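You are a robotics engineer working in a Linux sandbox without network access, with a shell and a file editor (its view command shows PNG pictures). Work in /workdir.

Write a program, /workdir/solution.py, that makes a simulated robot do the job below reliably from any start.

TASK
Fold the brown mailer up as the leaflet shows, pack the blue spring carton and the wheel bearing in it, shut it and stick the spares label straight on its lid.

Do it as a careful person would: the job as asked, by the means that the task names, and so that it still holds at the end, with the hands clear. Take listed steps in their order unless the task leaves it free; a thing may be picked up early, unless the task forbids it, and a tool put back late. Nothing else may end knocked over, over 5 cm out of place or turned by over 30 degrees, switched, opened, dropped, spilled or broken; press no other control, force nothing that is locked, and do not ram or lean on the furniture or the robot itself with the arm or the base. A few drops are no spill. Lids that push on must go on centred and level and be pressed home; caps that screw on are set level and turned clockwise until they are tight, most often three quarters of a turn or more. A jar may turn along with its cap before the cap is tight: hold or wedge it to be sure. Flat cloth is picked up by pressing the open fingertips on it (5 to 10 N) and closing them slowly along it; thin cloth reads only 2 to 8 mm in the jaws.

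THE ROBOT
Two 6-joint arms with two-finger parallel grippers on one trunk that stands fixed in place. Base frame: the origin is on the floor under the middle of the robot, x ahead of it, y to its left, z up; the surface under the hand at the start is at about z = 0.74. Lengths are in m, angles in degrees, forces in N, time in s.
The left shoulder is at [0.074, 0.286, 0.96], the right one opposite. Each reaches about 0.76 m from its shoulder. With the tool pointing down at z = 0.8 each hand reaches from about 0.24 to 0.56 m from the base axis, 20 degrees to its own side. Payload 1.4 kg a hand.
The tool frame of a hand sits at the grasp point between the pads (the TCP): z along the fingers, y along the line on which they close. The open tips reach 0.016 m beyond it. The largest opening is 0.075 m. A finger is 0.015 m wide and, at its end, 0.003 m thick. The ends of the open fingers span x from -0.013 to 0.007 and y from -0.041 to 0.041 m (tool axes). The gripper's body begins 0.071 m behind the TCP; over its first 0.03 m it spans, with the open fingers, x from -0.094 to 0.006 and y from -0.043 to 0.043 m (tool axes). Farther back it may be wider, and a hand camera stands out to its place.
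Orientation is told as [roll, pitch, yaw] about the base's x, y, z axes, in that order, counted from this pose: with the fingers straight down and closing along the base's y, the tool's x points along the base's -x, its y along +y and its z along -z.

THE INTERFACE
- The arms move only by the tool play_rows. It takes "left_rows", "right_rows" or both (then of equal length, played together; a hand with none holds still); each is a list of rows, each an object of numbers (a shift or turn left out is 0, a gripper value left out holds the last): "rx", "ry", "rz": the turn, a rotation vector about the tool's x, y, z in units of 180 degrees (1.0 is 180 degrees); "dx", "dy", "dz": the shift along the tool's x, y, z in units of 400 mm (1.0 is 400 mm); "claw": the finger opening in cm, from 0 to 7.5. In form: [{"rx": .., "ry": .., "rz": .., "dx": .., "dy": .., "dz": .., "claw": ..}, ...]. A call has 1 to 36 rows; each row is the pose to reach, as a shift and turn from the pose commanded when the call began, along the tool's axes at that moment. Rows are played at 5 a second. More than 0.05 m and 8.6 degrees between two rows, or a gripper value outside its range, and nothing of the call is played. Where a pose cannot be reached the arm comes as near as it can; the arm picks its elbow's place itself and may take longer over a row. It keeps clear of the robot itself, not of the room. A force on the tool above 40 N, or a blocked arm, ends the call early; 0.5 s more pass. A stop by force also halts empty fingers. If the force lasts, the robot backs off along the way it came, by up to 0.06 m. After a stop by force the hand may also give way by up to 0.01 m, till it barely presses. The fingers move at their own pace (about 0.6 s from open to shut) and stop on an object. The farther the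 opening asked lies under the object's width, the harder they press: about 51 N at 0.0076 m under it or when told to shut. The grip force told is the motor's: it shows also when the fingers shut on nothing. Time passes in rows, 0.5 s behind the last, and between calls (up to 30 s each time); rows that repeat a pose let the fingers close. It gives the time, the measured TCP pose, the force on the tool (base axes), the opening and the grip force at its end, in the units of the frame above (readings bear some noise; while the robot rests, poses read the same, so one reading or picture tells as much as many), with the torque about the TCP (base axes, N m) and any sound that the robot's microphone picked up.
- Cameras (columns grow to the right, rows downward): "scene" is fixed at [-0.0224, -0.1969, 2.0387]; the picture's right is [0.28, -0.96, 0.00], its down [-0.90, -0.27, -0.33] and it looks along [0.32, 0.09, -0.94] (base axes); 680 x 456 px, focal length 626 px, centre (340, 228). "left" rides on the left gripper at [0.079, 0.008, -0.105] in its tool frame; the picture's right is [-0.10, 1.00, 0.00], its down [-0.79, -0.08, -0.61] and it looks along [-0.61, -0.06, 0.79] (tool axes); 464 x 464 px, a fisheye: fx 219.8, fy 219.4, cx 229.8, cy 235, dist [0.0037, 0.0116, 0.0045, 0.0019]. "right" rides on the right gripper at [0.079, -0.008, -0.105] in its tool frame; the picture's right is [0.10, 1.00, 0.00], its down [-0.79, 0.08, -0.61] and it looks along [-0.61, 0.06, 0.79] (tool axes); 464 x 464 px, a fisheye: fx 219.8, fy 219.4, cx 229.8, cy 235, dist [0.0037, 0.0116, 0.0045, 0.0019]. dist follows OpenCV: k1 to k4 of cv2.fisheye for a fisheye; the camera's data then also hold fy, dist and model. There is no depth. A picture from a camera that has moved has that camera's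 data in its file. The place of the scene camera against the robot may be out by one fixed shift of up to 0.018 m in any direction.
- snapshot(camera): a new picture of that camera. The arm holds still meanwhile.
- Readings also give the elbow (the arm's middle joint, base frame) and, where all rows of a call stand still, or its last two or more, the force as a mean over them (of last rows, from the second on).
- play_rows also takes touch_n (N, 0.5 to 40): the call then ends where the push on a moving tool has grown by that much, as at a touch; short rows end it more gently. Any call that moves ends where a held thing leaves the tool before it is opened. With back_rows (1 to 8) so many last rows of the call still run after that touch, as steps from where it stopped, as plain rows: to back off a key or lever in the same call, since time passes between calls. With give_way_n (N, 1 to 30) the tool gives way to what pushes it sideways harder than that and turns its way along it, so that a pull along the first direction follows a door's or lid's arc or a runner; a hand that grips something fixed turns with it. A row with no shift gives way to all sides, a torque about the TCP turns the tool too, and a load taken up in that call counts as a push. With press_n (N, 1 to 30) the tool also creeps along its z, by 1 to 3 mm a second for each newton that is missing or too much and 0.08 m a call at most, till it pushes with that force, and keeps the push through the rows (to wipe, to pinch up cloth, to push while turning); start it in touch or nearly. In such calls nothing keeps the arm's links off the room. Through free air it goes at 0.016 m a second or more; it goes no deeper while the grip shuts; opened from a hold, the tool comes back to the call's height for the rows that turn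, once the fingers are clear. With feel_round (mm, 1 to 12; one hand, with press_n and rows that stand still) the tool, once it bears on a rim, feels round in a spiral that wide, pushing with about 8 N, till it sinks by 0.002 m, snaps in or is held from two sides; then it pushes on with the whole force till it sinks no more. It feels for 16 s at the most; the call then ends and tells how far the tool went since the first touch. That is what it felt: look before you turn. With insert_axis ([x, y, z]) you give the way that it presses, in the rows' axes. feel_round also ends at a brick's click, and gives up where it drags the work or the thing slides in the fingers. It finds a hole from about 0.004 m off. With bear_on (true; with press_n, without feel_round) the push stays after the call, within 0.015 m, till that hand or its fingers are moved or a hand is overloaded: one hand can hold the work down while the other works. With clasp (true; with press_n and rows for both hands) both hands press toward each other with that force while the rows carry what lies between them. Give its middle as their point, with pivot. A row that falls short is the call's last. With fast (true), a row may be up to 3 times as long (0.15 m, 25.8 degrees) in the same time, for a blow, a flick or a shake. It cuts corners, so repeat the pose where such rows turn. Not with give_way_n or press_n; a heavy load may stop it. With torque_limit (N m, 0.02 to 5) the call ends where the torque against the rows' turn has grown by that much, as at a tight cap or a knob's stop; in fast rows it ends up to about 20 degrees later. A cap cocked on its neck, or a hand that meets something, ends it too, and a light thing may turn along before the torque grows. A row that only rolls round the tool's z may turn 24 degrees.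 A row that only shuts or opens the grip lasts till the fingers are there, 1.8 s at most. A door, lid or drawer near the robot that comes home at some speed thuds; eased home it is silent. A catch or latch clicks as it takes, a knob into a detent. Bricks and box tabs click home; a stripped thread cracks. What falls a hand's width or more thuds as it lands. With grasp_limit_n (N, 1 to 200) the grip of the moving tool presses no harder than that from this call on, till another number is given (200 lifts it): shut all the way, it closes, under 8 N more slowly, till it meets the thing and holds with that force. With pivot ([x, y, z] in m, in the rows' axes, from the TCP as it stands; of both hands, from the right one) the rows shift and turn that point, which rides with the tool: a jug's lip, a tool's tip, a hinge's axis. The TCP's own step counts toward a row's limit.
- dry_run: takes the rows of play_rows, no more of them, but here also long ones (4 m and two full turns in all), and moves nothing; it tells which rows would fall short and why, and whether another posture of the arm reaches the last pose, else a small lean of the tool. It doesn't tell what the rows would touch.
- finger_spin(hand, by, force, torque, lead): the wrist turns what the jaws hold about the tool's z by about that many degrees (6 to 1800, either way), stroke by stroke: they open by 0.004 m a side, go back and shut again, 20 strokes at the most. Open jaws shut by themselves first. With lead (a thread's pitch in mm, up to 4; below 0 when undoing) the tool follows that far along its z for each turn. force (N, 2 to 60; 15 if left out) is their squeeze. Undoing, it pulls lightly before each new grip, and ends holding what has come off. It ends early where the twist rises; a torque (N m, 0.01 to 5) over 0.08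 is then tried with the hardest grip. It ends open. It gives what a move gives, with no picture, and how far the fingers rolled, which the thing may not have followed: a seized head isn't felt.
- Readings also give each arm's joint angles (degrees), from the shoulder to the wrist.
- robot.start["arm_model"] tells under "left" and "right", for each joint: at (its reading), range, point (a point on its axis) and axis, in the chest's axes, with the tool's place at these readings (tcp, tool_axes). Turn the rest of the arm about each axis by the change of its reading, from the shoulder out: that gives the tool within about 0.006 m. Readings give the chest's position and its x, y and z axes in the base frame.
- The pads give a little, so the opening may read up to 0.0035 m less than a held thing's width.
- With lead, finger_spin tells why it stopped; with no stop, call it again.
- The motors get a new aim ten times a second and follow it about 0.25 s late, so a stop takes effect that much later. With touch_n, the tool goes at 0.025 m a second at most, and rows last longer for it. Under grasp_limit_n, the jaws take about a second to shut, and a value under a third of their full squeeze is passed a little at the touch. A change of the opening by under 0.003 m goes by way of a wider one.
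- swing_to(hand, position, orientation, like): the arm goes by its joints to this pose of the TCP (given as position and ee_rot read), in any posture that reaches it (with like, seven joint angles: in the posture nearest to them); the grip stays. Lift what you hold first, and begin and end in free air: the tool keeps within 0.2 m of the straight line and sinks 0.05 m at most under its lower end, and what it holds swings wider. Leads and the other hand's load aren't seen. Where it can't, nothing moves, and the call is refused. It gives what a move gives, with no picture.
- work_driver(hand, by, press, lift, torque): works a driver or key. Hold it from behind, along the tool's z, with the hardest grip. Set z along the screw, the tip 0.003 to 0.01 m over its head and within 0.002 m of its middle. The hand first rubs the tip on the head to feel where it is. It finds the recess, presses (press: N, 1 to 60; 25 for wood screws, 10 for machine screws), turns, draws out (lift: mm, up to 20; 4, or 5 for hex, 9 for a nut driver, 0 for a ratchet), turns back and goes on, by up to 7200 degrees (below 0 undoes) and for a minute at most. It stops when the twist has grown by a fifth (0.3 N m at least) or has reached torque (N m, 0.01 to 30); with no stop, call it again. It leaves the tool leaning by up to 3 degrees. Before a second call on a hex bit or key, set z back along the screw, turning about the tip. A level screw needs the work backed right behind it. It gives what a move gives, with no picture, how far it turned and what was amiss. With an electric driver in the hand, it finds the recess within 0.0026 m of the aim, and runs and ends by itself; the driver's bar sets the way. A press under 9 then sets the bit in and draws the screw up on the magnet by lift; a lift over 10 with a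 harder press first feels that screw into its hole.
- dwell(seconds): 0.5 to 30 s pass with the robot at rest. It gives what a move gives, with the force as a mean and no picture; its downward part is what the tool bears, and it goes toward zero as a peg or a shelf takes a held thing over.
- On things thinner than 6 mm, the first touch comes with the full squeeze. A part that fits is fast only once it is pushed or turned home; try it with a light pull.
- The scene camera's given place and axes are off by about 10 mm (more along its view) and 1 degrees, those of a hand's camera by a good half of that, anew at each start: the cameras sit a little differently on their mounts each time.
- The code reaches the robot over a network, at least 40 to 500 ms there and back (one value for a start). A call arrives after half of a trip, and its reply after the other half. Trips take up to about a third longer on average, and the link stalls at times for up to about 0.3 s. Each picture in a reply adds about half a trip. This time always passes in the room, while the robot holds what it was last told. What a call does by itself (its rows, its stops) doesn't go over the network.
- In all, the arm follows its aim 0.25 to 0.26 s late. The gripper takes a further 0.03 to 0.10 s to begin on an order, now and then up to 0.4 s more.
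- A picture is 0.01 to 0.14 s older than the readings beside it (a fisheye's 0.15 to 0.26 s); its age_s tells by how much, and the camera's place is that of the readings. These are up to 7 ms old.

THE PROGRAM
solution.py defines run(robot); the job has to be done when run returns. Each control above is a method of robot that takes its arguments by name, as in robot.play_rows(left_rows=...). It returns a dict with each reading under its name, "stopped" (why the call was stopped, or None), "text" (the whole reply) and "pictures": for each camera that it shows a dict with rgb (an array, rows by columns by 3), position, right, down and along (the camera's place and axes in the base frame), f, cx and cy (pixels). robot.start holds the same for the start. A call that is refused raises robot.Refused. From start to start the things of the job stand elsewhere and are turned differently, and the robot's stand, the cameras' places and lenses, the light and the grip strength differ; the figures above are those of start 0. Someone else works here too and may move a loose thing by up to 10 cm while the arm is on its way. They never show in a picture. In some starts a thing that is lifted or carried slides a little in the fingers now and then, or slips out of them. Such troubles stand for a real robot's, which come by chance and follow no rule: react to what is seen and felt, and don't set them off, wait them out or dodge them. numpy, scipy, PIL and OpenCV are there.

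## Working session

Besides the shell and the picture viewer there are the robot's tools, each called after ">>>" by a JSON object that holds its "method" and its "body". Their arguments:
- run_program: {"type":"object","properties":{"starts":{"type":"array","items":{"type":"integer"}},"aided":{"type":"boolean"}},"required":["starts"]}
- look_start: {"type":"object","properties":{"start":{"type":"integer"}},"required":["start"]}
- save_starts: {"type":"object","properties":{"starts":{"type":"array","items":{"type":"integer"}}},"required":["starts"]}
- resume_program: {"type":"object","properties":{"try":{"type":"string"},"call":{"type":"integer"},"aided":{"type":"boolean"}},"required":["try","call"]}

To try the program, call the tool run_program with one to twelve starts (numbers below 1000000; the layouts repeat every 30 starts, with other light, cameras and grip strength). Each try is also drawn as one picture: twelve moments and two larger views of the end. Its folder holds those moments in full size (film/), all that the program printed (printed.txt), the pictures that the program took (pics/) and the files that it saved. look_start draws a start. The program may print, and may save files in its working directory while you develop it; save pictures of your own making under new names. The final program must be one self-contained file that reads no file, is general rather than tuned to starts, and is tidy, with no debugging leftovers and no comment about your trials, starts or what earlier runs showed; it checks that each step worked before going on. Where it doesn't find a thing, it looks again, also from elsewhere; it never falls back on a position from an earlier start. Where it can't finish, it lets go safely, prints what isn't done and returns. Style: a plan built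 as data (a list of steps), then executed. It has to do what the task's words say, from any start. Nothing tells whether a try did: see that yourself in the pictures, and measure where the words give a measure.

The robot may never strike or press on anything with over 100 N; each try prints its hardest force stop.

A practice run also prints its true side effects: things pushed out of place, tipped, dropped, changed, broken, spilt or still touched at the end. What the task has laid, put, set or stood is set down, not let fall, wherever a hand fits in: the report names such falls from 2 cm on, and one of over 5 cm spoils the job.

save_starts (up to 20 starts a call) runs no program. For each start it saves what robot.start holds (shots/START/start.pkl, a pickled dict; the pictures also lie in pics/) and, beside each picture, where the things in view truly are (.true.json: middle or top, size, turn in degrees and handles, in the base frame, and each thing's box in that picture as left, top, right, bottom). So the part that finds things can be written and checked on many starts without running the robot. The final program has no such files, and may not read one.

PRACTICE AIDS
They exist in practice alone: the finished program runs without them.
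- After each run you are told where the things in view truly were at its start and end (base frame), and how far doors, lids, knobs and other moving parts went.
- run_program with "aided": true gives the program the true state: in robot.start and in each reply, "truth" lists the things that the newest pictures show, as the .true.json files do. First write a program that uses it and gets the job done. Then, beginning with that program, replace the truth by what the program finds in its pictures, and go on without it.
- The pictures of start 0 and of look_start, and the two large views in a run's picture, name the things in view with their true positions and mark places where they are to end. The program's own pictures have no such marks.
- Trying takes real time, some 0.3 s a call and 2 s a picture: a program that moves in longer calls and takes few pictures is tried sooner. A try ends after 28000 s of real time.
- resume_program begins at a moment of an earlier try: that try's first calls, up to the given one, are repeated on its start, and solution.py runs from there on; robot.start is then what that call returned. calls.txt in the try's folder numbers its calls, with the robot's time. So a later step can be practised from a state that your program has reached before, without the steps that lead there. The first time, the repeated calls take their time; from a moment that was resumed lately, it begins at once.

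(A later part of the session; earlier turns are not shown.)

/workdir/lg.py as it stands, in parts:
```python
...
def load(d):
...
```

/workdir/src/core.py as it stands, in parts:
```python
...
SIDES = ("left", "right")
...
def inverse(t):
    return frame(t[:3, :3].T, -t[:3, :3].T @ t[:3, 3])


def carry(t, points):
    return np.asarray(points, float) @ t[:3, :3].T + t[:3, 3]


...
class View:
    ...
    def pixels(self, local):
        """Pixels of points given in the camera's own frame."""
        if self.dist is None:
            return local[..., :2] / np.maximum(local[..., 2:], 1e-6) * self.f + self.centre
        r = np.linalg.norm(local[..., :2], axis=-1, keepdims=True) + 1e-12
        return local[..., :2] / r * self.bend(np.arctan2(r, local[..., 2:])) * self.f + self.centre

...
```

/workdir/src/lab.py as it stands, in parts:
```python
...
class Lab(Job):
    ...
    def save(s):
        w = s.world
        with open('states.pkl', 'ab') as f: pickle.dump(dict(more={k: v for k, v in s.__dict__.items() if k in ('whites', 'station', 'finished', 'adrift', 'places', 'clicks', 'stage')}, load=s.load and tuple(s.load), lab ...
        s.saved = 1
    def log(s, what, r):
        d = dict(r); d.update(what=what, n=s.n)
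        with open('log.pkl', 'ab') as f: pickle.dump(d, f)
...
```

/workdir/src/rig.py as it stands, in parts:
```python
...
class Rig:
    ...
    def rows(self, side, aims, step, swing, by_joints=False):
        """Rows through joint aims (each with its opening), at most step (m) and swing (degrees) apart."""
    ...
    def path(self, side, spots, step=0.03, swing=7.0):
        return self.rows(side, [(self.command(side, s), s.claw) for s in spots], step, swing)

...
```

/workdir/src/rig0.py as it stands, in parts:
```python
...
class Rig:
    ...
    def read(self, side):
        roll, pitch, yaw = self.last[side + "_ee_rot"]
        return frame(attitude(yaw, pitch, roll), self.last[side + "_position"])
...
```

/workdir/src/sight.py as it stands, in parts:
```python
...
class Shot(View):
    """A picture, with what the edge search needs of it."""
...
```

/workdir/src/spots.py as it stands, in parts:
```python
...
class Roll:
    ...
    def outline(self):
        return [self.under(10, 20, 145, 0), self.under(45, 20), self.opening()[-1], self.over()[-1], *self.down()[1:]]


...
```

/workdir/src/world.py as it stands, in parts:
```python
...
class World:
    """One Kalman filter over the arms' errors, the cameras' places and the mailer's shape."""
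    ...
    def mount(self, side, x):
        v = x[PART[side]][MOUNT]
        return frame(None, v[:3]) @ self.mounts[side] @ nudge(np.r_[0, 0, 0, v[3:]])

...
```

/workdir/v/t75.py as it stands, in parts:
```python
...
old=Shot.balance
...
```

```bash
cd /workdir; cat src/rig.py; cat rs.py; cat src/lab.py
```

```text
# ---------------------------------------------------------- moving the hands

class Spot:
    """Where a hand is to be, what it pushes with there, how far it is open, and how the mailer then is."""

    def __init__(self, pose, point=(0, 0, TIP), force=(0, 0, 0), claw=None, box=None, folds=None, touch=()):
        self.pose, self.point, self.force = pose, np.asarray(point, float), np.asarray(force, float)
        self.claw, self.box, self.folds, self.touch = claw, box, folds or {}, touch


PARKING_SWINGS = {"left": (40,), "right": (40, 60, 75, 90, 110)}
WORK_AREA = np.array(list(product(np.linspace(0.28, 0.58, 7), np.linspace(-0.2, 0.3, 11), (TABLE, TABLE + 0.06))))


def other(side):
    return SIDES[1 - SIDES.index(side)]


def parking(side, swing=40):
    """A hand's pose high up beside the work, the arm being swung out by this angle."""
    sign = -SIGN[side]
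    return frame(turn(UP, sign * swing), (0.074, sign * 0.286, 0.96)) @ frame(attitude(0, -15), (0.333, 0, 0))


class Rig:
    """The two arms and the cameras, commanded in true places."""

    def __init__(self, robot):
        self.robot, self.reply = robot, robot.start
        self.world = World(robot.start)
        self.aim = {s: self.joints(s) for s in SIDES}
        self.things, self.clicks, self.lid_rest = {}, 0, 0.0
        self.whites = {camera: np.full(3, 255.0) for camera in robot.start["pictures"]}
        self.holder = self.held_box = self.load = self.station = self.label = None
        self.finished, self.adrift, self.places = set(), set(), {}
        self.parks = {side: self.parking_place(side, robot.start["pictures"]["scene"]) for side in SIDES}

    def parking_place(self, side, picture):
        """Where a hand can wait without its arm hiding the work from the scene camera."""
        def shade(pose):
            centres, radii = self.whole_arm(side, arm_balls(chain, chain.solve(pose), pose, 0.075), 0.01)
            misses = np.linalg.norm(np.cross(rays[:, None], centres - eye), axis=-1) / np.linalg.norm(rays, axis=1)[:, None]
            return max((misses < radii).any(1).mean(), 0.05)

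        chain, eye = self.world.chains[side], np.array(picture["position"])
        rays = WORK_AREA - eye
        return min((parking(side, swing) for swing in PARKING_SWINGS[side]), key=shade)

    def whole_arm(self, side, centres, spare):
        """An arm's balls together with those of its upper arm, and their radii."""
        upper = np.linspace(centres[-1], self.world.chains[side].points[1], 7)
        return np.vstack([centres, upper]), np.r_[RADII + spare, np.full(7, 0.055)]

    def joints(self, side):
        return self.world.chains[side].solve(tool_reading(self.reply, side))

    def tool(self, side):
        return self.world.true_tool(side, self.joints(side))

    def gap(self, side):
        return self.reply[side + "_finger_gap"]

    def squeeze(self, side):
        return self.reply[side + "_gripper_force"]

    def command(self, side, spot, q=None):
        """Joint aims that put the hand on the spot, leaning into the spot's force."""
        q = self.world.readings_for(side, spot.pose) if q is None else q
        wrench = np.r_[spot.force, np.cross(spot.pose[:3, :3] @ spot.point, spot.force)]
        return q + np.degrees(self.world.chains[side].jacobian(q)[1].T @ wrench / STIFFNESS)

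    def balls(self, side, q=None, gap=None, aim=None):
        """An arm's balls where they truly are, and where the robot's own guard takes them to be."""
        chain, gap = self.world.chains[side], self.gap(side) if gap is None else gap
        q, aim = (self.joints(side), self.aim[side]) if q is None else (q, q if aim is None else aim)
        return arm_balls(chain, q, self.world.true_tool(side, q), gap), arm_balls(chain, aim, chain.forward(aim), gap)

    def room(self, balls, mate, panels, touch=None):
        """The least distance from an arm to anything else, and to what.

        At work (touch names the panels that the fingers may meet) the table and the fingers need less of it.
        """
        centres = balls[0]
        card, table = BLANK.distances(panels, centres) - RADII, centres[:, 2] - RADII - TABLE
        if touch is not None:
            lying = panels[:, 2, 2] > 0.995
            card += 0.012 * (lying[:, None] | IS_FINGER)
            card[np.outer(lying | [name in touch for name in BLANK.names], IS_FINGER)] = 1.0
            table = table[~IS_FINGER] + 0.012
        gaps = dict(zip(BLANK.names, card.min(1)), table=table.min(), trunk=min((trunk_distance(c) - RADII)[:-4].min() for c in balls))
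        gaps.update({b.name: (b.distance(centres) - RADII + 0.012 * IS_FINGER * (b.name in (touch or ()))).min()
                     for b in self.things.values()})
        if mate is not None:
            gaps["other arm"] = min((cdist(own, others) - radii[:, None] - radii).min()
                                    for own, others, radii in zip(balls, mate, (RADII + 0.002, WIDE_RADII)))
        return min((gap, name) for name, gap in gaps.items())

    def reach(self, side, spot):
        """How well the joints allow a spot, a degree counting as 2 mm, and what limits it."""
        chain, q = self.world.chains[side], self.world.readings_for(side, spot.pose)
        aim = self.command(side, spot, q) if spot.force.any() else q
        slack = np.minimum(chain.slack(q), chain.slack(aim)) - (0, 0, 12, 0, 10, 0)
        stretch = min(chain.spare(q), chain.spare(aim)) - 0.007
        return min((slack.min() * 0.002, f"joint {slack.argmin() + 1}"), (stretch, "full stretch")), q, aim

    def margin(self, side, spots, mate=None, least=-1.0):
        """How well a hand can work at these spots (m of room), and what limits it; gives up below least."""
        worst, gap, chain, postures = (1.0, ""), 0.03, self.world.chains[side], []
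        for spot in spots:
            limit, q, aim = self.reach(side, spot)
            worst = min(worst, limit)
            postures.append((q, aim))
            if worst[0] < least:
                return worst
        for spot, (q, aim) in zip(spots, postures):
            gap = gap if spot.claw is None else spot.claw
            panels = self.world.supposing(spot.box, spot.folds)
            worst = min(worst, self.room(self.balls(side, q, gap, aim), mate, panels, spot.touch),
                        ((0.115 - apart(chain.forward(q), chain.forward(aim))[0]) / 2, "softness"))
            if worst[0] < least:
                break
        return worst

    def rows(self, side, aims, step, swing, by_joints=False):
        """Rows through joint aims (each with its opening), at most step (m) and swing (degrees) apart."""
        chain, q = self.world.chains[side], self.world.chains[side].within(self.aim[side], 1)
        out = [(chain.forward(q), None)] if chain.slack(self.aim[side]).min() < 0.5 else []
        for goal, claw in aims:
            goal = chain.within(goal, 1)
            pose, end = chain.forward(q), chain.forward(goal)
            count = max(1, int(np.ceil(max(np.divide(apart(pose, end), (step, swing))))))
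            while True:
                shares = np.arange(1, count + 1) / count
                poses = [chain.forward(q + s * (goal - q)) if by_joints else blend(pose, end, s) for s in shares]
                if all(d < min(0.049, 1.2 * step) and a < 8.4 for d, a in map(apart, [pose] + poses, poses)):
                    break
                count += 1
            out += [(p, claw) for p in poses]
            q = goal
        return out

    def play(self, paths, rest=1, **options):
        """Play rows for one hand or both; tells whether all of them were reached."""
        count = max(map(len, paths.values())) + rest
        paths = {s: rows + rows[-1:] * (count - len(rows)) for s, rows in paths.items()}
        for first in range(0, count, 36):
            call = {}
            for side, rows in paths.items():
                call[side + "_rows"] = []
                for pose, claw in rows[first:first + 36]:
                    change = inverse(self.world.chains[side].forward(self.aim[side])) @ pose
                    values = (*change[:3, 3] / 0.4, *rotvec(change[:3, :3]) / np.pi)
                    row = dict(zip(("dx", "dy", "dz", "rx", "ry", "rz"), map(float, values)))
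                    call[side + "_rows"].append(row if claw is None else {**row, "claw": float(claw) * 100})
            aims = {s: self.world.chains[s].solve(rows[first:first + 36][-1][0]) for s, rows in paths.items()}
            if not self.heed(self.robot.play_rows(**call, **options), aims):
                return False
        return True

    def heed(self, reply, aims):
        """Take in a reply. A stop makes each hand aim at where it then is, so one that holds the mailer gets its own aim back."""
        still, before = {s: q for s, q in self.aim.items() if s not in aims}, {s: self.joints(s) for s in SIDES}
        short = [s for s in SIDES if reply["stopped"] or any(k.startswith(s + " hand out of reach") for k in reply)]
        self.reply, self.clicks = reply, self.clicks + reply.get("heard", "").count("click")
        self.aim.update({**aims, **{s: before[s] if s in still else self.joints(s) for s in short}})
        self.adrift.update(short)
        if reply["stopped"] and len(still) == 1 and self.holder and self.holder.side in still:
            self.play({s: self.rows(s, [(q, None)], 0.02, 5) for s, q in still.items()}, 0)
        return not short

    def anchor(self, side):
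        """After a stop, tell a hand in free air its aim outright, as the pose that its rows count from is then known only roughly."""
        if side not in self.adrift:
            return
        pose = self.world.chains[side].forward(self.aim[side])
        angles = Rotation.from_matrix(pose[:3, :3] @ DOWN).as_euler("xyz", degrees=True)
        with suppress(self.robot.Refused):
            reply = self.robot.swing_to(hand=side, position=pose[:3, 3].tolist(), orientation=angles.tolist(),
                                        like=list(self.reply[side + "_joint angles"]))
            self.adrift.discard(side)
            self.heed(reply, {side: self.aim[side]})

    def dwell(self, seconds):
        self.heed(self.robot.dwell(seconds=seconds), {})

    def path(self, side, spots, step=0.03, swing=7.0):
        return self.rows(side, [(self.command(side, s), s.claw) for s in spots], step, swing)

    def move(self, side, spots, step=0.03, swing=7.0, rest=1, **options):
        return self.play({side: self.path(side, spots, step, swing)}, rest, **options)

    def trace(self, side, spots, lead=(0, 0, 0)):
        """Go through spots one by one, aiming ahead by a lead that grows with how far the hand falls short."""
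        for spot in spots:
            ahead = copy(spot)
            ahead.pose = frame(None, lead) @ spot.pose
            self.move(side, [ahead], 0.006, 3, 2)
            lead = np.clip(lead + 0.6 * (carry(spot.pose, spot.point) - carry(self.tool(side), spot.point)), -0.01, 0.01)
        return lead

    def route(self, side, goal, gap, clear):
        """Joint postures that lead a hand through free air to the goal, or None."""
        chain, start = self.world.chains[side], self.joints(side)
        mate, panels = self.balls(other(side)), self.world.panels()

        def room(q):
            return self.room(self.balls(side, q, gap), mate, panels)[0]

        ends = [(chain.forward(q), room(q)) for q in (start, goal)]

        def free(a, b):
            for share in np.linspace(0, 1, int(np.abs(b - a).max() / 3) + 2)[1:]:
                q = a + share * (b - a)
                need = min(clear, *(r - 0.002 + 0.25 * apart(pose, chain.forward(q))[0] for pose, r in ends))
                if room(q) < need:
                    return False
            return True

        def lifted(q, lift, draw, aside=0.0):
            pose = chain.forward(q)
            q = chain.solve(frame(None, (0, -SIGN[side] * aside, lift) - draw * pose[:3, 2]) @ pose)
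            return chain.within(q, 4)

        if free(start, goal):
            return [goal]
        ways = [*product((0.0, 0.04, 0.09, 0.16, 0.24), (0.0, 0.05, 0.11)), (0.0, 0.0, 0.1), (0.04, 0.0, 0.1)]
        outs = [q for q in (lifted(start, *w) for w in ways) if free(start, q)]
        ins = [q for q in (lifted(goal, *w) for w in ways) if free(q, goal)]
        home = chain.solve(parking(side))
        for via in ([], [lifted((start + home) / 2, 0.1, 0)], [home]):
            for legs in sorted(([a, *via, b] for a in outs for b in ins),
                               key=lambda legs: np.abs(np.diff([start, *legs, goal], axis=0)).sum())[:60]:
                if all(map(free, legs, legs[1:])):
                    return legs + [goal]
        return None

    def travel(self, side, spot, rest=2):
        """Take a hand to a spot through free air."""
        self.anchor(side)
        gap = max(self.gap(side), spot.claw or 0)
        for clear in (0.03, 0.014, 0.005):
            legs = self.route(side, self.command(side, spot), gap, clear)
            if legs:
                arrived = self.play({side: self.rows(side, [(q, spot.claw) for q in legs], 0.04, 8.0, True)}, rest)
                self.anchor(side)
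                return arrived
        return False

    def shoot(self, camera):
        shot = Shot(self.robot.snapshot(camera=camera)["pictures"][camera], camera, self.world)
        self.world.arrive(shot)
        return self.prepare(shot)

    def prepare(self, shot):
        """Give a picture its true place and its white, and rule out the arms in it."""
        shot.pose = self.world.camera(shot)
        for side in SIDES:
            shot.hide(*self.whole_arm(side, self.balls(side)[0], 0.001 if side == shot.camera else 0.01))
        if self.whites[shot.camera].max() > 240:
            self.whites[shot.camera] = min(self.whites[shot.camera], shot.table_colour(), key=np.sum)
        shot.balance(self.whites[shot.camera])
        return shot
"""Restore the rig at a call of a run: x=at(run,n)"""
from env import *
exec(compile(open('/workdir/src/lab.py').read().split('def run(')[0],'lab','exec'))
def at(run,n):
    x=Lab.__new__(Lab); os.chdir('/workdir/v')
    Lab.log=lambda *a:None
    class Rb: start=None; Refused=Exception
    x.__init__(Rb(),(run,n)); os.chdir('/workdir'); return x
def near(x,side,k=4):
    c,r=x.balls(side)[0],RADII; d=BLANK.distances(x.world.panels(),c)-r; b=inverse(x.world.box())
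    for i in np.argsort(d.min(1))[:k]:
        j=d[i].argmin(); loc=HAND_CENTRES[j]*1000 if j<len(HAND_CENTRES) else 'arm%d'%j
        print('  ',BLANK.names[i],'%.0f'%(d[i,j]*1000),'ball',loc,'at',(carry(b,c[j])*1000).round())


import os, pickle, re, sys
START = int(re.search(r'start(\d+)', os.getcwd()).group(1)) if re.search(r'start(\d+)', os.getcwd()) else 0
V = START // 30
L, R = SIDES
TOE = (0.005, 0, TIP)
def cs(a): return np.cos(np.radians(a)), np.sin(np.radians(a))
def brief(o):
    if hasattr(o, 'shape'): return '(%.2f %.2f %.0f)' % (*o[:2, 3], heading(o)) if o.shape == (4, 4) else o
    return '(' + ' '.join(str(brief(k)) for k in o) + ')' if isinstance(o, tuple) else o
class Spy:
    def __init__(s, robot, lab): s.r, s.lab, s.start, s.Refused = robot, lab, robot.start, robot.Refused
    def __getattr__(s, name):
        def call(**kw):
            s.lab.save(); r = getattr(s.r, name)(**kw); s.lab.n += 1
            if name != 'dry_run': s.lab.log(name, r)
            if 'truth' in r: s.lab.truth = {t['name']: t for t in r['truth']}
            return r
        return call
class Lab(Job):
    def __init__(s, robot, resume=None):
        s.n = s.clicks = 0; s.truth = {}; s.held = set(); s.feed = False; s.strict = 0
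        if resume:
            run, n = resume; d = '/workdir/runs/%s/' % run; f = open(d + 'states.pkl', 'rb'); s.first = pickle.load(open(d + 'log.pkl', 'rb'))
            while True:
                d = pickle.load(f)
                if d['n'] == n: break
            s.world = World(s.first); s.world.__dict__.update({k: d[k] for k in ('x', 'cov', 'last_seen')})
            s.holder = d.get('holder') and Stance(*d['holder']); s.held_box = d.get('held_box'); s.aim, s.n, s.reply = d['aim'], d['n'], d['reply']; s.things = {k: Block(k, v[0]) for k, v in d['things'].items()}; s.parks = {k: s.parking_place(k, s.first['pictures']['scene']) for k in SIDES}; s.__dict__.update({'finished': set(), 'adrift': set(), 'places': {}, 'station': None, **d.get('more', {})}); s.load = d.get('load') and Load(*d['load']); s.label = d.get('label') and Stance(*d['label']); s.whites = {k: s.__dict__.get('whites', {}).get(k, np.full(3, 255.0)) for k in (*SIDES, 'scene')}
            s.truth = {t['name']: t for t in s.reply.get('truth', [])}; s.world.locked = {n for k in SIDES if k in s.finished for n in side_panels(k) + ['front wall']}
        else:
            super().__init__(robot); s.first = robot.start
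            s.truth = {t['name']: t for t in robot.start.get('truth', [])}
        s.robot = Spy(robot, s); s.log('start', s.first)
    def save(s):
        w = s.world
        with open('states.pkl', 'ab') as f: pickle.dump(dict(more={k: v for k, v in s.__dict__.items() if k in ('whites', 'station', 'finished', 'adrift', 'places', 'clicks', 'stage')}, load=s.load and tuple(s.load), label=s.label and tuple(s.label), holder=s.holder and tuple(s.holder), held_box=s.held_box, x=w.x, cov=w.cov, last_seen=w.last_seen, aim=s.aim, n=s.n, reply={k: v for k, v in s.reply.items() if k != 'pictures'}, things={k: (b.pose, b.size) for k, b in s.things.items()}), f)
        s.saved = 1
    def log(s, what, r):
        d = dict(r); d.update(what=what, n=s.n)
        with open('log.pkl', 'ab') as f: pickle.dump(d, f)
    def note(s, *a):
        with open('notes.txt', 'a') as f: print(' '.join(' '.join(map(str, (s.n, *a))).split()).replace('[ ', '['), file=f)
    def ang(s, name):
        t = s.truth.get('brown mailer ' + name)
        return t['now'] if t else s.world.fold(name)
    def true_box(s):
        m = s.truth.get('brown mailer')
        if not m: return None
        A, B = [0j], [complex(*m['centre'][:2])]
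        for n, p in (('front wall', (0, -56.5)), ('back wall', (0, 56.5)), ('left outer wall', (-93.3, 0)), ('right outer wall', (93.3, 0))):
            t = s.truth.get('brown mailer ' + n)
            if t: A.append(complex(*p) / 1000); B.append(complex(*t['pivot'][:2]))
        A, B = np.array(A), np.array(B); z = ((B - B.mean()) * np.conj(A - A.mean())).sum() + 0.008 * np.exp(1j * np.radians(m['yaw'])); z /= abs(z); o = B.mean() - z * A.mean()
        return o.real, o.imag, np.degrees(np.angle(z))
    def take_truth(s, force=False):
        w = s.world; b = s.true_box()
        for n in BLANK.names[1:]:
            if 'brown mailer ' + n in s.truth: w.put_fold(n, s.ang(n), 0.3)
        if b and (force or np.hypot(*(w.x[PART['box']][:2] - b[:2])) > 0.002 or abs(wrap(w.x[PART['box']][5] - b[2])) > 1): w.put_box(*b, 0.001, 0.4)
        for k, n in (('carton', 'blue spring carton'), ('bearing', 'wheel bearing')):
            if n in s.truth and k not in s.held: t = s.truth[n]; s.things[k] = Block(k, frame(turn(UP, t['yaw']), t['centre']))
    def heed(s, r, aims):
        for k in r:
            if 'reach' in k or 'stopped ' in k: s.note('!!', k[:10], r[k][:60])
        if r['stopped']: s.why = r['stopped']
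        return super().heed(r, aims)
    def play(s, paths, rest=1, tag=None, **kw):
        s.why = s.why if sys._getframe(1).f_code.co_name == 'heed' else ''; ok = super().play(paths, rest, **kw)
        f = sys._getframe(1)
        while f.f_code.co_name in ('move', 'slow', 'both', 'insist'): f = f.f_back
        if f.f_code.co_name != 'travel': tag = tag or f.f_code.co_name[:7]
        if s.feed: s.take_truth()
        if tag or not ok: s.state(tag, list(paths))
        if not ok and s.strict > 1 and 'held thing' not in s.why: raise Fail('short')
        return ok
    def move(s, side, spots, *a, **kw):
        m = s.margin(side, spots, s.balls(other(side)))
        if m[0] < 0.001: s.note('TIGHT', side[0], '%.0f' % (m[0] * 1000), m[1], sys._getframe(1).f_code.co_name)
        if m[0] < -0.004 and ('joint' in m[1] or 'stretch' in m[1]) and s.strict: raise Fail('reach')
        return super().move(side, spots, *a, **kw)
    def choose(s, options, *a, **kw):
        o = super().choose(options, *a, **kw); f = sys._getframe(1); names = []
        while f: names.append(f.f_code.co_name); f = f.f_back
        if 'choose' not in names and 'goals' not in names and (o is not None or names[0] != 'next_push'): s.note('chose', names[0], '' if names[0] in ('next_push', 'drag_way') else brief(o), '%.0f %s' % (s.chosen[0] * 1000, s.chosen[1]))
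        return o
    def see(s, name, shot, *a):
        ok = super().see(name, shot, *a); t = s.truth.get({'carton': 'blue spring carton', 'bearing': 'wheel bearing', 'feeder': 'spares label'}.get(name))
        if ok and t: P = s.things[name].pose; s.note('see', name, shot.camera[0], ((P[:2, 3] - t['centre'][:2]) * 1000).round(), '' if name == 'bearing' else '%.0f' % ((heading(P) - t['yaw'] + 90) % 180 - 90))
        else: s.note('see', name, shot.camera[0], brief(s.things[name].pose) if ok else 'NO')
        return ok
    def bring(s, pose):
        g = s.load.grip; super().bring(pose); s.note('regrip', (1000 * (inverse(g) @ s.load.grip)[:3, 3]).round())
    def dwell(s, t): super().dwell(t); s.state('dwell')
    def state(s, tag, sides=()):
        r, o, b = s.reply, [], inverse(s.world.box())
        for side in sides:
            o.append(side[0].upper() + str((carry(b @ s.tool(side), TOE) * 1000).round(0).astype(int)) + 'g%.0f/%.0f' % (r[side + '_finger_gap'] * 1000, r[side + '_gripper_force'])
                     + 'F' + str((b[:3, :3] @ r.get(side + '_mean force', r[side + '_contact_force'])).round(0).astype(int)))
        seen = s.__dict__.setdefault('told', {})
        for n in BLANK.names[1:]:
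            a = s.ang(n)
            if abs(a - seen.get(n, 0)) > 1.4: o.append('%s=%.0f' % (''.join(w[0] for w in n.split()), a)); seen[n] = a
        t = s.true_box()
        if t and (np.abs(np.subtract(t, seen.get('box', (0, 0, 0))) * (1000, 1000, 1.5)) > 2).any(): o.append('box %.0f %.0f %.0f' % (t[0] * 1000, t[1] * 1000, t[2])); seen['box'] = t
        if s.truth.get('brown mailer', {}).get('tilt', 0) > 1: o.append('tilt%d' % s.truth['brown mailer']['tilt'])
        for k in r:
            if 'sound' in k or 'heard' in k: o.append(str(r[k])[:60])
        s.note(tag, *o)
    def shoot(s, side):
        sh = super().shoot(side)
        if s.feed: s.take_truth()
        s.before = s.world.x.copy(); return sh
    def look(s, side, *a, **k):
        sh = super().look(side, *a, **k); w = s.world; o = []
        if side in SIDES:
            d = [(inverse(w.box(v)) @ w.true_tool(side, sh.joints, v, True))[:3, 3] for v in (s.before, w.x)]; o.append(((d[1] - d[0]) * 1000).round(0).astype(int))
        if not s.feed and s.truth:
            t = s.true_box(); v = w.x[PART['box']]
            if t: o.append('dbox %.0f %.0f %.1f' % ((v[0] - t[0]) * 1000, (v[1] - t[1]) * 1000, wrap(v[5] - t[2])))
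            o += ['%s%+.0f' % (''.join(k[0] for k in n.split()), w.fold(n) - s.ang(n)) for n in BLANK.names[1:] if abs(w.fold(n) - s.ang(n)) > 3.5]
        s.note('look', side[0], sh.fit.count, '%.2f %.0f' % (sh.fit.share, sh.fit.surprise), '' if sh.found else 'LOST', *o)
        return sh
    def slow(s, side, spots, step=0.005, swing=2.5, **kw): return s.move(side, spots, step, swing, **kw)
    def both(s, a, b, step=0.03, swing=7, **kw): return s.play({L: s.path(L, a, step, swing), R: s.path(R, b, step, swing)}, **kw)
    def up(s, side, dz, claw=None, back=0):
        T = s.tool(side); return Spot(frame(None, (dz * UP - back * T[:3, 2]) / 1000) @ T, claw=None if claw is None else claw / 1000)
def force_of(x, side, point=TOE):
    ch = x.world.chains[side]; q = x.joints(side); T, J = ch.jacobian(q); tau = np.radians(x.aim[side] - q) * STIFFNESS
    A = J[:3].T + np.cross(J[3:].T, T[:3, :3] @ point); W = 1 / np.array([.4, .6, .5, .08, .06, .06])
    return (x.world.box()[:3, :3].T @ np.linalg.lstsq(A * W[:, None], tau * W, rcond=None)[0]).round(1)
_complete = complete
def complete(x, stage):
    x.stage = PLAN.index(stage) if stage in PLAN else -1
    if x.stage >= globals().get('STOP', 99): raise SystemExit
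    return _complete(x, stage)
def job(x): execute(x, PLAN[x.__dict__.get('stage', 0):])
def run(robot):
    global print
    import traceback, builtins
    x = Lab(robot, RESUME(START) if 'RESUME' in globals() else None)
    print = lambda *a, **k: builtins.print(*a, **k) if k else x.note('##', 't%.0f' % x.reply['t'], *a)
    try: job(x)
    except SystemExit: pass
    except Fail as e: x.note('FAIL', e)
    except Exception: x.note('CRASH', traceback.format_exc()[-900:])
    x.look('scene'); x.state('end'); x.note('label', x.label_truth()); x.save()
_locate = locate
def locate(shot, looks, pose, *a, **k):
    f = _locate(shot, looks, pose, *a, **k); x = sys._getframe(1).f_locals.get('self')
    if x and looks.colour == 'pale':
        o = inverse(x.label_goal()) @ f.pose; x.note('label seen', (o[:2, 3] * 1000).round(), '%.1f agree %.2f score %.2f' % (heading(o), f.agreement, f.score), x.label_truth())
    return f
def label_truth(x):
    t, b = x.truth.get('spares label'), x.true_box()
    return t and b and 'true %s %.1f' % (((carry(inverse(placed(*b)), t['centre']) - LABEL_PLACE) * 1000).round(), wrap(t['yaw'] - b[2]))
Lab.label_truth = label_truth
def lt(x,tag):
    x.shoot(R if tag in('in','shut','pull','laid') else 'scene' if tag=='end' else L); t=x.truth.get('spares label')
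    if t: x.note('  L',tag,(carry(inverse(x.world.box()),t['centre'])*1000).round(),'yaw',round(wrap(t['yaw']-heading(x.world.box())),1),{k:v for k,v in t.items() if k not in('name','box','size','centre','yaw')})
Lab.lt=lt
```

```bash
cd /workdir; cat env.py; sed -n 1,60p src/sight.py; grep -n "def park" -A22 src/moves.py; grep -n "def look" -A45 src/moves.py
```

```text
import os,sys,pickle,re,numpy as np
np.set_printoptions(suppress=True,linewidth=200,precision=4)
for n in open('/workdir/mk.sh').read().split():
    pass
MODS=re.search(r'MODS="([^"]*)"',open('/workdir/mk.sh').read()).group(1).split()
for m in MODS: exec(compile(open('/workdir/src/%s.py'%m).read(),m,'exec'))
from lg import load
def world_at(log,n):
    r=[r for r in log if r['n']<=n]
    w=World(log[0]); w.x=r[-1]['x'].copy(); w.last_seen=r[-1]['last_seen']
    c=[a['cov'] for a in r if a.get('cov') is not None]
    if c: w.cov=c[-1].astype(float)
    return w


# ------------------------------------------------- following the mailer's edges

CHROMA = 3.0


class Shot(View):
    """A picture, with what the edge search needs of it."""

    def __init__(self, data, camera, world):
        super().__init__(data)
        self.camera, self.given = camera, self.pose
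        if camera in SIDES:
            self.joints = world.chains[camera].solve(self.given @ inverse(world.mounts[camera]))
        self.smooth = cv2.GaussianBlur(self.rgb.astype("f4"), (0, 0), 0.7)
        self.light, self.blue = self.smooth.mean(-1), self.smooth[..., 2].copy()
        self.hidden = np.zeros(self.light.shape, "f4")
        self.white = self.redness = self.paleness = self.card = None

    def balance(self, white):
        """Take this colour for the table's. Card is redder than that or than yellow, even in shadow, and paleness rises at its edge."""
        red, green, blue = np.moveaxis((self.smooth + 4) / (white + 4), -1, 0).astype("f4")
        yellow = np.maximum(green - 2 * blue, 0)
        self.white, self.redness = white, np.log(red / green) - yellow
        self.paleness = self.blue + CHROMA * float(white.mean()) * (green - red + yellow)
        self.card = self.evidence("card")

    def table_colour(self):
        """The colour of the bare table, if the picture shows much of it."""
        x, y = np.meshgrid(np.arange(0.34, 0.62, 0.01), np.arange(-0.5, 0.5, 0.01))
        pixels = self.project(np.stack([x, y, 0 * x + TABLE], -1))
        colours = sample(self.smooth, pixels)[self.inside(pixels) & (sample(self.hidden, pixels) == 0)]
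        if len(colours) > 500:
            low, high = np.percentile(colours[:, 2], (72, 92))
            return np.median(colours[(colours[:, 2] >= low) & (colours[:, 2] <= high)], 0)
        return np.full(3, 255.0)

    def rise(self, points, step):
        """How much paler the picture is a step beyond these points than a step before them; NaN where it can't tell."""
        pixels = [self.project(points + way) for way in (-step, step)]
        before, beyond = (np.where(self.inside(p) & (sample(self.hidden, p) == 0), sample(self.blue, p) + 5, np.nan) for p in pixels)
        return np.log(beyond / before)

    def hide(self, centres, radii):
        """Rule out what these balls cover."""
        local = carry(inverse(self.pose), centres)
        room = np.square(local).sum(1) - np.square(radii)
        ahead = room > np.square(radii)
        height, width = self.light.shape
        rays = self.rays(np.stack(np.meshgrid(np.arange(0.5, width, 2), np.arange(0.5, height, 2)), -1))
        covered = (rays @ local[ahead].T > np.sqrt(room[ahead])).any(-1)
        self.hidden = np.maximum(self.hidden, cv2.resize(covered.astype("f4"), (width, height)))

    def evidence(self, colour):
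        """For each pixel, whether it has this colour (1) or not (-1); 0 where it can't tell."""
        red, green, blue = np.moveaxis(np.log((self.smooth + 4) / (self.white + 4)), -1, 0)
        light = self.light / self.white.mean()
        lit = np.clip((light - 0.15) / 0.1, 0, 1)
        redness, warmth = red - green, red - blue
146:    def park(self, side):
147-        if not self.is_parked(side):
148-            self.go(side, Spot(self.parks[side]), 0)
149-
150-    def shifted(self, side, up=0.0, back=0.0, claw=None):
151-        """The hand's present pose, raised and drawn back along its fingers (mm)."""
152-        tool = self.tool(side)
153-        return Spot(frame(None, (up * UP - back * tool[:3, 2]) / 1000) @ tool, claw=None if claw is None else claw / 1000)
154-
155-    def insist(self, side, spots, *args, **options):
156-        """A move through which the card may spring from between the fingers, which stops a call."""
157-        for spot in spots:
158-            self.move(side, [spot], *args, **options) or self.move(side, [spot], *args, **options)
159-
160-    def holds_card(self, side):
161-        return 0.001 < self.gap(side) < 0.005
162-
163-    def holds_wall(self, side):
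164-        return 0.005 < self.gap(side) < 0.012
165-
166-    def prise(self, stance, first, last):
167-        """Pinch a flat flap's edge against a finger pressed on its crease, and tilt it up a little; tells whether the edge was caught."""
168-        side, caught = stance.side, False
81:    def look(self, camera, touching=False):
82-        """Take a picture and fit the mailer and the arm to it; unless a hand is on it, the mailer may be far from where it was."""
83-        shot = self.shoot(camera)
84-        self.fit(shot, touching)
85-        return shot
86-
87-    def fit(self, shot, touching=False):
88-        world = self.world
89-        fit = follow_edges(world, shot)
90-        if fit.share < 0.93 or fit.surprise > SURPRISE:
91-            fits = [fit, follow_edges(world.loosened(0.002, 1, 5), shot), follow_edges(world.loosened(0.003, 1, 2, shot.camera), shot)]
92-            if (fit.share < 0.8 or fit.surprise > SURPRISE) and not (touching or self.holder):
93-                x = world.moved(locate(shot, mailer_looks(world), world.box(), 0.13, 40, 2).pose)
94-                fits += [follow_edges(w, shot, x, 10) for w in (world, world.loosened(0.05, 15, 2))]
95-            fit = max(fits, key=lambda f: (f.count > 25) * f.share - f.surprise / SURPRISE / 10)
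96-        shot.fit, shot.found = fit, fit.count > 25 and fit.share > 0.68
97-        if shot.found:
98-            world.absorb(fit.x, fit.cov)
99-            shot.pose = world.camera(shot)
100-        return shot.found
101-
102-    def inspect(self, camera, *names):
103-        """Look at the mailer, and take these panels to stand at other angles where that suits the picture clearly better."""
104-        shot = self.look(camera)
105-
106-        def gain(shape):
107-            change = (silhouette(shot, self.world.supposing(None, shape)) - outline) * shot.card
108-            return change.sum() - 0.5 * np.abs(change).sum()
109-
110-        for name in names:
111-            outline = silhouette(shot, self.world.panels())
112-            best = max((s for s in shapes(name) if any(abs(s[n] - self.world.fold(n)) > 10 for n in s)), key=gain)
113-            if gain(best) > (25 if camera == "scene" else 150):
114-                self.expect(best, 8)
115-                self.fit(shot)
116-        return shot
117-
118-    def expect(self, folds, spread):
119-        for name, angle in folds.items():
120-            self.world.put_fold(name, angle, spread)
121-
122-    def go(self, side, spot, rest=2):
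123-        """Travel to a spot; a hand that doesn't get away is first drawn back, then lifted."""
124-        for up, back in ((0, 0), (10, 40), (60, 0)):
125-            if up and self.tool(side)[2, 3] < TABLE + 0.19:
126-                self.move(side, [self.shifted(side, up, back)], 0.02)
```

```bash
cd /workdir; cp src/tips.py old/tips_073.py; cat > src/tips.py <<'EOF'


# Outlines of the two open fingertips in the left hand's picture, in pixels from each tip's end.
TIP_OUTLINES = ([(5.0, 30.0), (4.8, 14.0), (1.8, 0.6), (-1.8, 0.0), (-18.8, 28.0)],
                [(19.5, 27.5), (1.8, 0.0), (-1.9, 0.7), (-2.3, 16.0), (-0.8, 30.0)])
TIP_CORNER = np.array([0.0059, 0.0392, 0.016])


def sample(image, pixels):
    return cv2.remap(image, pixels[..., 0].astype("f4"), pixels[..., 1].astype("f4"),
                     cv2.INTER_LINEAR, borderMode=cv2.BORDER_REPLICATE)


def square_grid(reach, step):
    ticks = np.arange(-reach, reach + step / 2, step)
    return np.stack(np.meshgrid(ticks, ticks), -1).reshape(-1, 2)


def either_side(shade, outline, ends):
    """The shade just inside and just outside a fingertip's outline, with its end at each of these pixels."""
    points, normals = [], []
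    for a, b in zip(outline[:-1], outline[1:]):
        length = np.linalg.norm(b - a)
        count = int(length) if length > 5 else 14
        points += [a + (b - a) * (k + 0.5) / count for k in range(count)]
        normals += [np.array([a[1] - b[1], b[0] - a[0]]) / length] * count
    points, normals = np.array(points), np.array(normals)
    normals *= np.sign(((points - [0, 20]) * normals).sum(1).mean())
    return [sample(shade, ends[:, None] + points + way * normals) for way in (-0.8, 0.8)]


def find_tips(views, mount, side):
    """Pixels of the two open fingertips, which stay put while the background changes from picture to picture."""
    def contrast(outline, ends):
        inner, outer = either_side(shade, outline, ends)
        return (np.clip(outer - inner, -0.2, None) / (outer + inner + 10)).mean(1)

    def refined(outline, end):
        ends = end + square_grid(4, 1)
        ends = ends[contrast(outline, ends).argmax()] + square_grid(1.5, 0.15)
        inner, outer = either_side(shade, outline, ends)
        return ends[(outer - inner).mean(1).argmax()]

    shade = cv2.GaussianBlur(np.mean([view.rgb[..., :2] for view in views], (0, -1)).astype("f4"), (0, 0), 0.6)
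    outlines = [np.array(o) for o in TIP_OUTLINES]
    if side == "right":
        outlines = [o * [-1, 1] for o in outlines[::-1]]
    corners = np.array([TIP_CORNER * [1, -1, 1], TIP_CORNER])
    guesses, shifts = views[0].pixels(carry(inverse(mount), corners)), square_grid(26, 1)
    shift = shifts[sum(contrast(o, g + shifts) for o, g in zip(outlines, guesses)).argmax()]
    found = np.array([refined(o, g + shift) for o, g in zip(outlines, guesses)])
    return found, min(contrast(o, end[None])[0] for o, end in zip(outlines, found)), corners
EOF
cat lg.py; cat > v/t81.py <<'EOF'
import sys,glob,pickle; sys.path.insert(0,'/workdir')
from rs import *
new=find_tips
ns=dict(globals()); exec(open('/workdir/old/tips_073.py').read(),ns); old=ns['find_tips']
seen=set(); rows=[]
for d in sorted(glob.glob('runs/0[67]*_start*/log.pkl'))[::-1]:
    k=d.split('start')[1].split('/')[0]
    if k in seen: continue
    f=open(d,'rb'); log=[]
    try:
        while len(log)<20: log.append(pickle.load(f))
    except EOFError: pass
    s=log[0]
    if not(s.get('t',1)==0 and 'arm_model' in s) or len(log)<18: continue
    seen.add(k); w=World(s)
    for side in SIDES:
        sh=[Shot(r['pictures'][side],side,w) for r in log[:18] if side in r.get('pictures',{}) and r['what'] in('start','snapshot')]
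        if len(sh)<4: continue
        m=w.mount(side,w.x)
        ref,q,c=new(sh,m,side); o=old(sh[0],m,side); a=new(sh[:1],m,side); b=new([sh[0],sh[-1]],m,side)
        rows.append((k,side,len(sh),q,o[1],a[1],b[1],*[np.abs(v[0]-ref).max() for v in(o,a,b)]))
A=np.array([r[3:] for r in rows]); print(len(A)); print(np.percentile(A,(0,10,50,90,98,100),axis=0).round(2))
for r in rows:
    if max(r[-3:])>1.0 or r[3]<.17: print(r[:3],np.round(r[3:],2))
EOF
time python v/t81.py
```

```text
import pickle,sys,glob,numpy as np
np.set_printoptions(suppress=True,linewidth=200,precision=4)
def load(d):
    if not d.startswith('runs/'): d='runs/'+d
    out=[]
    with open(d+'/log.pkl','rb') as f:
        while True:
            try: out.append(pickle.load(f))
            except EOFError: break
    return out
88
[[ 0.01  0.11  0.    0.01  0.    0.    0.  ]
 [ 0.14  0.15  0.12  0.12  0.1   0.    0.  ]
 [ 0.21  0.19  0.18  0.19  0.45  0.42  0.15]
 [ 0.26  0.25  0.25  0.24  3.99  3.    1.  ]
 [ 0.29  0.29  0.28  0.25 15.34  6.88  7.56]
 [ 0.32  0.33  0.33  0.28 25.65 25.75  8.2 ]]
('355', 'right', 4) [ 0.07  0.12  0.09  0.01 25.65 25.75  8.2 ]
('352', 'right', 4) [0.02 0.13 0.06 0.04 6.7  6.8  6.8 ]
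('350', 'left', 4) [0.15 0.13 0.12 0.15 2.2  2.2  2.05]
('349', 'left', 4) [0.2  0.15 0.15 0.16 2.45 2.45 0.7 ]
('346', 'right', 4) [0.08 0.17 0.11 0.03 1.6  4.65 8.  ]
('344', 'right', 4) [0.18 0.21 0.17 0.15 4.45 4.45 0.25]
('342', 'left', 4) [ 0.01  0.31  0.    0.01 14.95  0.6   7.4 ]
('338', 'right', 4) [0.15 0.19 0.16 0.15 4.2  4.2  0.  ]
('332', 'left', 4) [0.16 0.23 0.16 0.14 3.   0.6  0.45]
('324', 'right', 4) [0.25 0.17 0.18 0.19 1.35 2.25 0.1 ]
('317', 'left', 4) [0.14 0.12 0.07 0.04 3.6  5.9  6.05]
('317', 'right', 4) [0.24 0.19 0.18 0.2  0.65 1.4  0.  ]
('313', 'right', 4) [0.21 0.15 0.14 0.22 2.3  2.3  1.  ]
('309', 'left', 4) [0.14 0.2  0.13 0.12 2.85 0.   0.  ]
('309', 'right', 4) [0.19 0.16 0.12 0.15 1.5  2.7  0.15]
('306', 'left', 4) [ 0.01  0.18  0.02  0.01 16.45  7.1   0.85]
('303', 'right', 4) [0.22 0.18 0.16 0.13 1.8  0.6  2.75]
('219', 'left', 4) [0.18 0.19 0.1  0.15 4.25 2.1  1.  ]
('44', 'left', 4) [0.14 0.13 0.13 0.12 3.7  3.7  0.25]
('32', 'left', 4) [0.27 0.22 0.22 0.16 0.8  1.   2.  ]
('28', 'left', 4) [0.12 0.22 0.14 0.11 3.5  0.   0.  ]
('262', 'left', 4) [0.16 0.21 0.15 0.14 3.8  0.15 0.  ]
('262', 'right', 4) [0.2  0.15 0.15 0.18 1.05 0.95 0.1 ]
('244', 'left', 4) [0.15 0.11 0.1  0.13 9.45 0.4  0.15]
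('224', 'right', 4) [0.09 0.18 0.08 0.09 7.95 0.3  0.3 ]
('37', 'left', 4) [0.15 0.19 0.19 0.18 0.4  0.4  0.4 ]
('37', 'right', 4) [0.12 0.19 0.12 0.1  3.9  3.9  0.3 ]
('11', 'right', 4) [0.16 0.17 0.16 0.17 0.45 0.45 0.15]
real	0m10.701s
user	0m10.717s
sys	0m0.677s
```

```bash
cd /workdir; cat > v/t82.py <<'EOF'
import sys,glob,pickle; sys.path.insert(0,'/workdir')
from rs import *
new=find_tips
ns=dict(globals()); exec(open('/workdir/old/tips_073.py').read(),ns); old=ns['find_tips']
out=[]
for k,side in [a.split(':') for a in sys.argv[1:]]:
    d=sorted(glob.glob('runs/0[67]*_start%s/log.pkl'%k))
    for dd in d[::-1]:
        f=open(dd,'rb'); log=[]
        try:
            while len(log)<20: log.append(pickle.load(f))
        except EOFError: pass
        if log[0].get('t',1)==0 and len(log)>=18: break
    s=log[0]; w=World(s)
    sh=[Shot(r['pictures'][side],side,w) for r in log[:18] if side in r.get('pictures',{}) and r['what'] in('start','snapshot')]
    m=w.mount(side,w.x); ref,q,c=new(sh,m,side); o=old(sh[0],m,side)[0]; g=sh[0].pixels(carry(inverse(m),c))
    ims=[a.rgb for a in sh[:1]]+[np.mean([a.rgb for a in sh],0).astype('u1')]
    x0,y0=int(g[:,0].mean())-115,int(g[:,1].mean())-35
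    row=[]
    for im in ims:
        im=cv2.resize(im[y0:y0+85,x0:x0+230],None,fx=3,fy=3,interpolation=cv2.INTER_CUBIC)
        for P,col in((ref,(0,255,0)),(o,(255,0,0)),(g,(0,0,255))):
            for p in P: cv2.circle(im,tuple(((p-(x0,y0)+.5)*3).astype(int).tolist()),2,col,-1)
        row.append(im)
    out.append(np.hstack(row)); print(k,side,(ref-g).round(1).ravel(),(o-g).round(1).ravel(),q)
from PIL import Image
Image.fromarray(np.vstack(out)).save('v/a.png')
EOF
python v/t82.py 355:right 352:right 346:right 342:left 306:left
```

```text
355 right [-2.5 -0.5  3.1  4.2] [23.2 18.6  3.4  4. ] 0.0711957
352 right [-4.4 -3.3 -3.  -1.7] [-4.6 -3.3  3.7 -5.9] 0.016776871
346 right [-3.5  1.   2.1  2.2] [-5.1  0.4  2.1  2. ] 0.07680779
342 left [-1.7  6.9 -4.9 12.9] [ -1.7   7.1 -19.9   8.8] 0.006515315
306 left [-13.7   3.6 -18.3  -0.6] [-13.6   3.6  -1.9   3.2] 0.009501954
```

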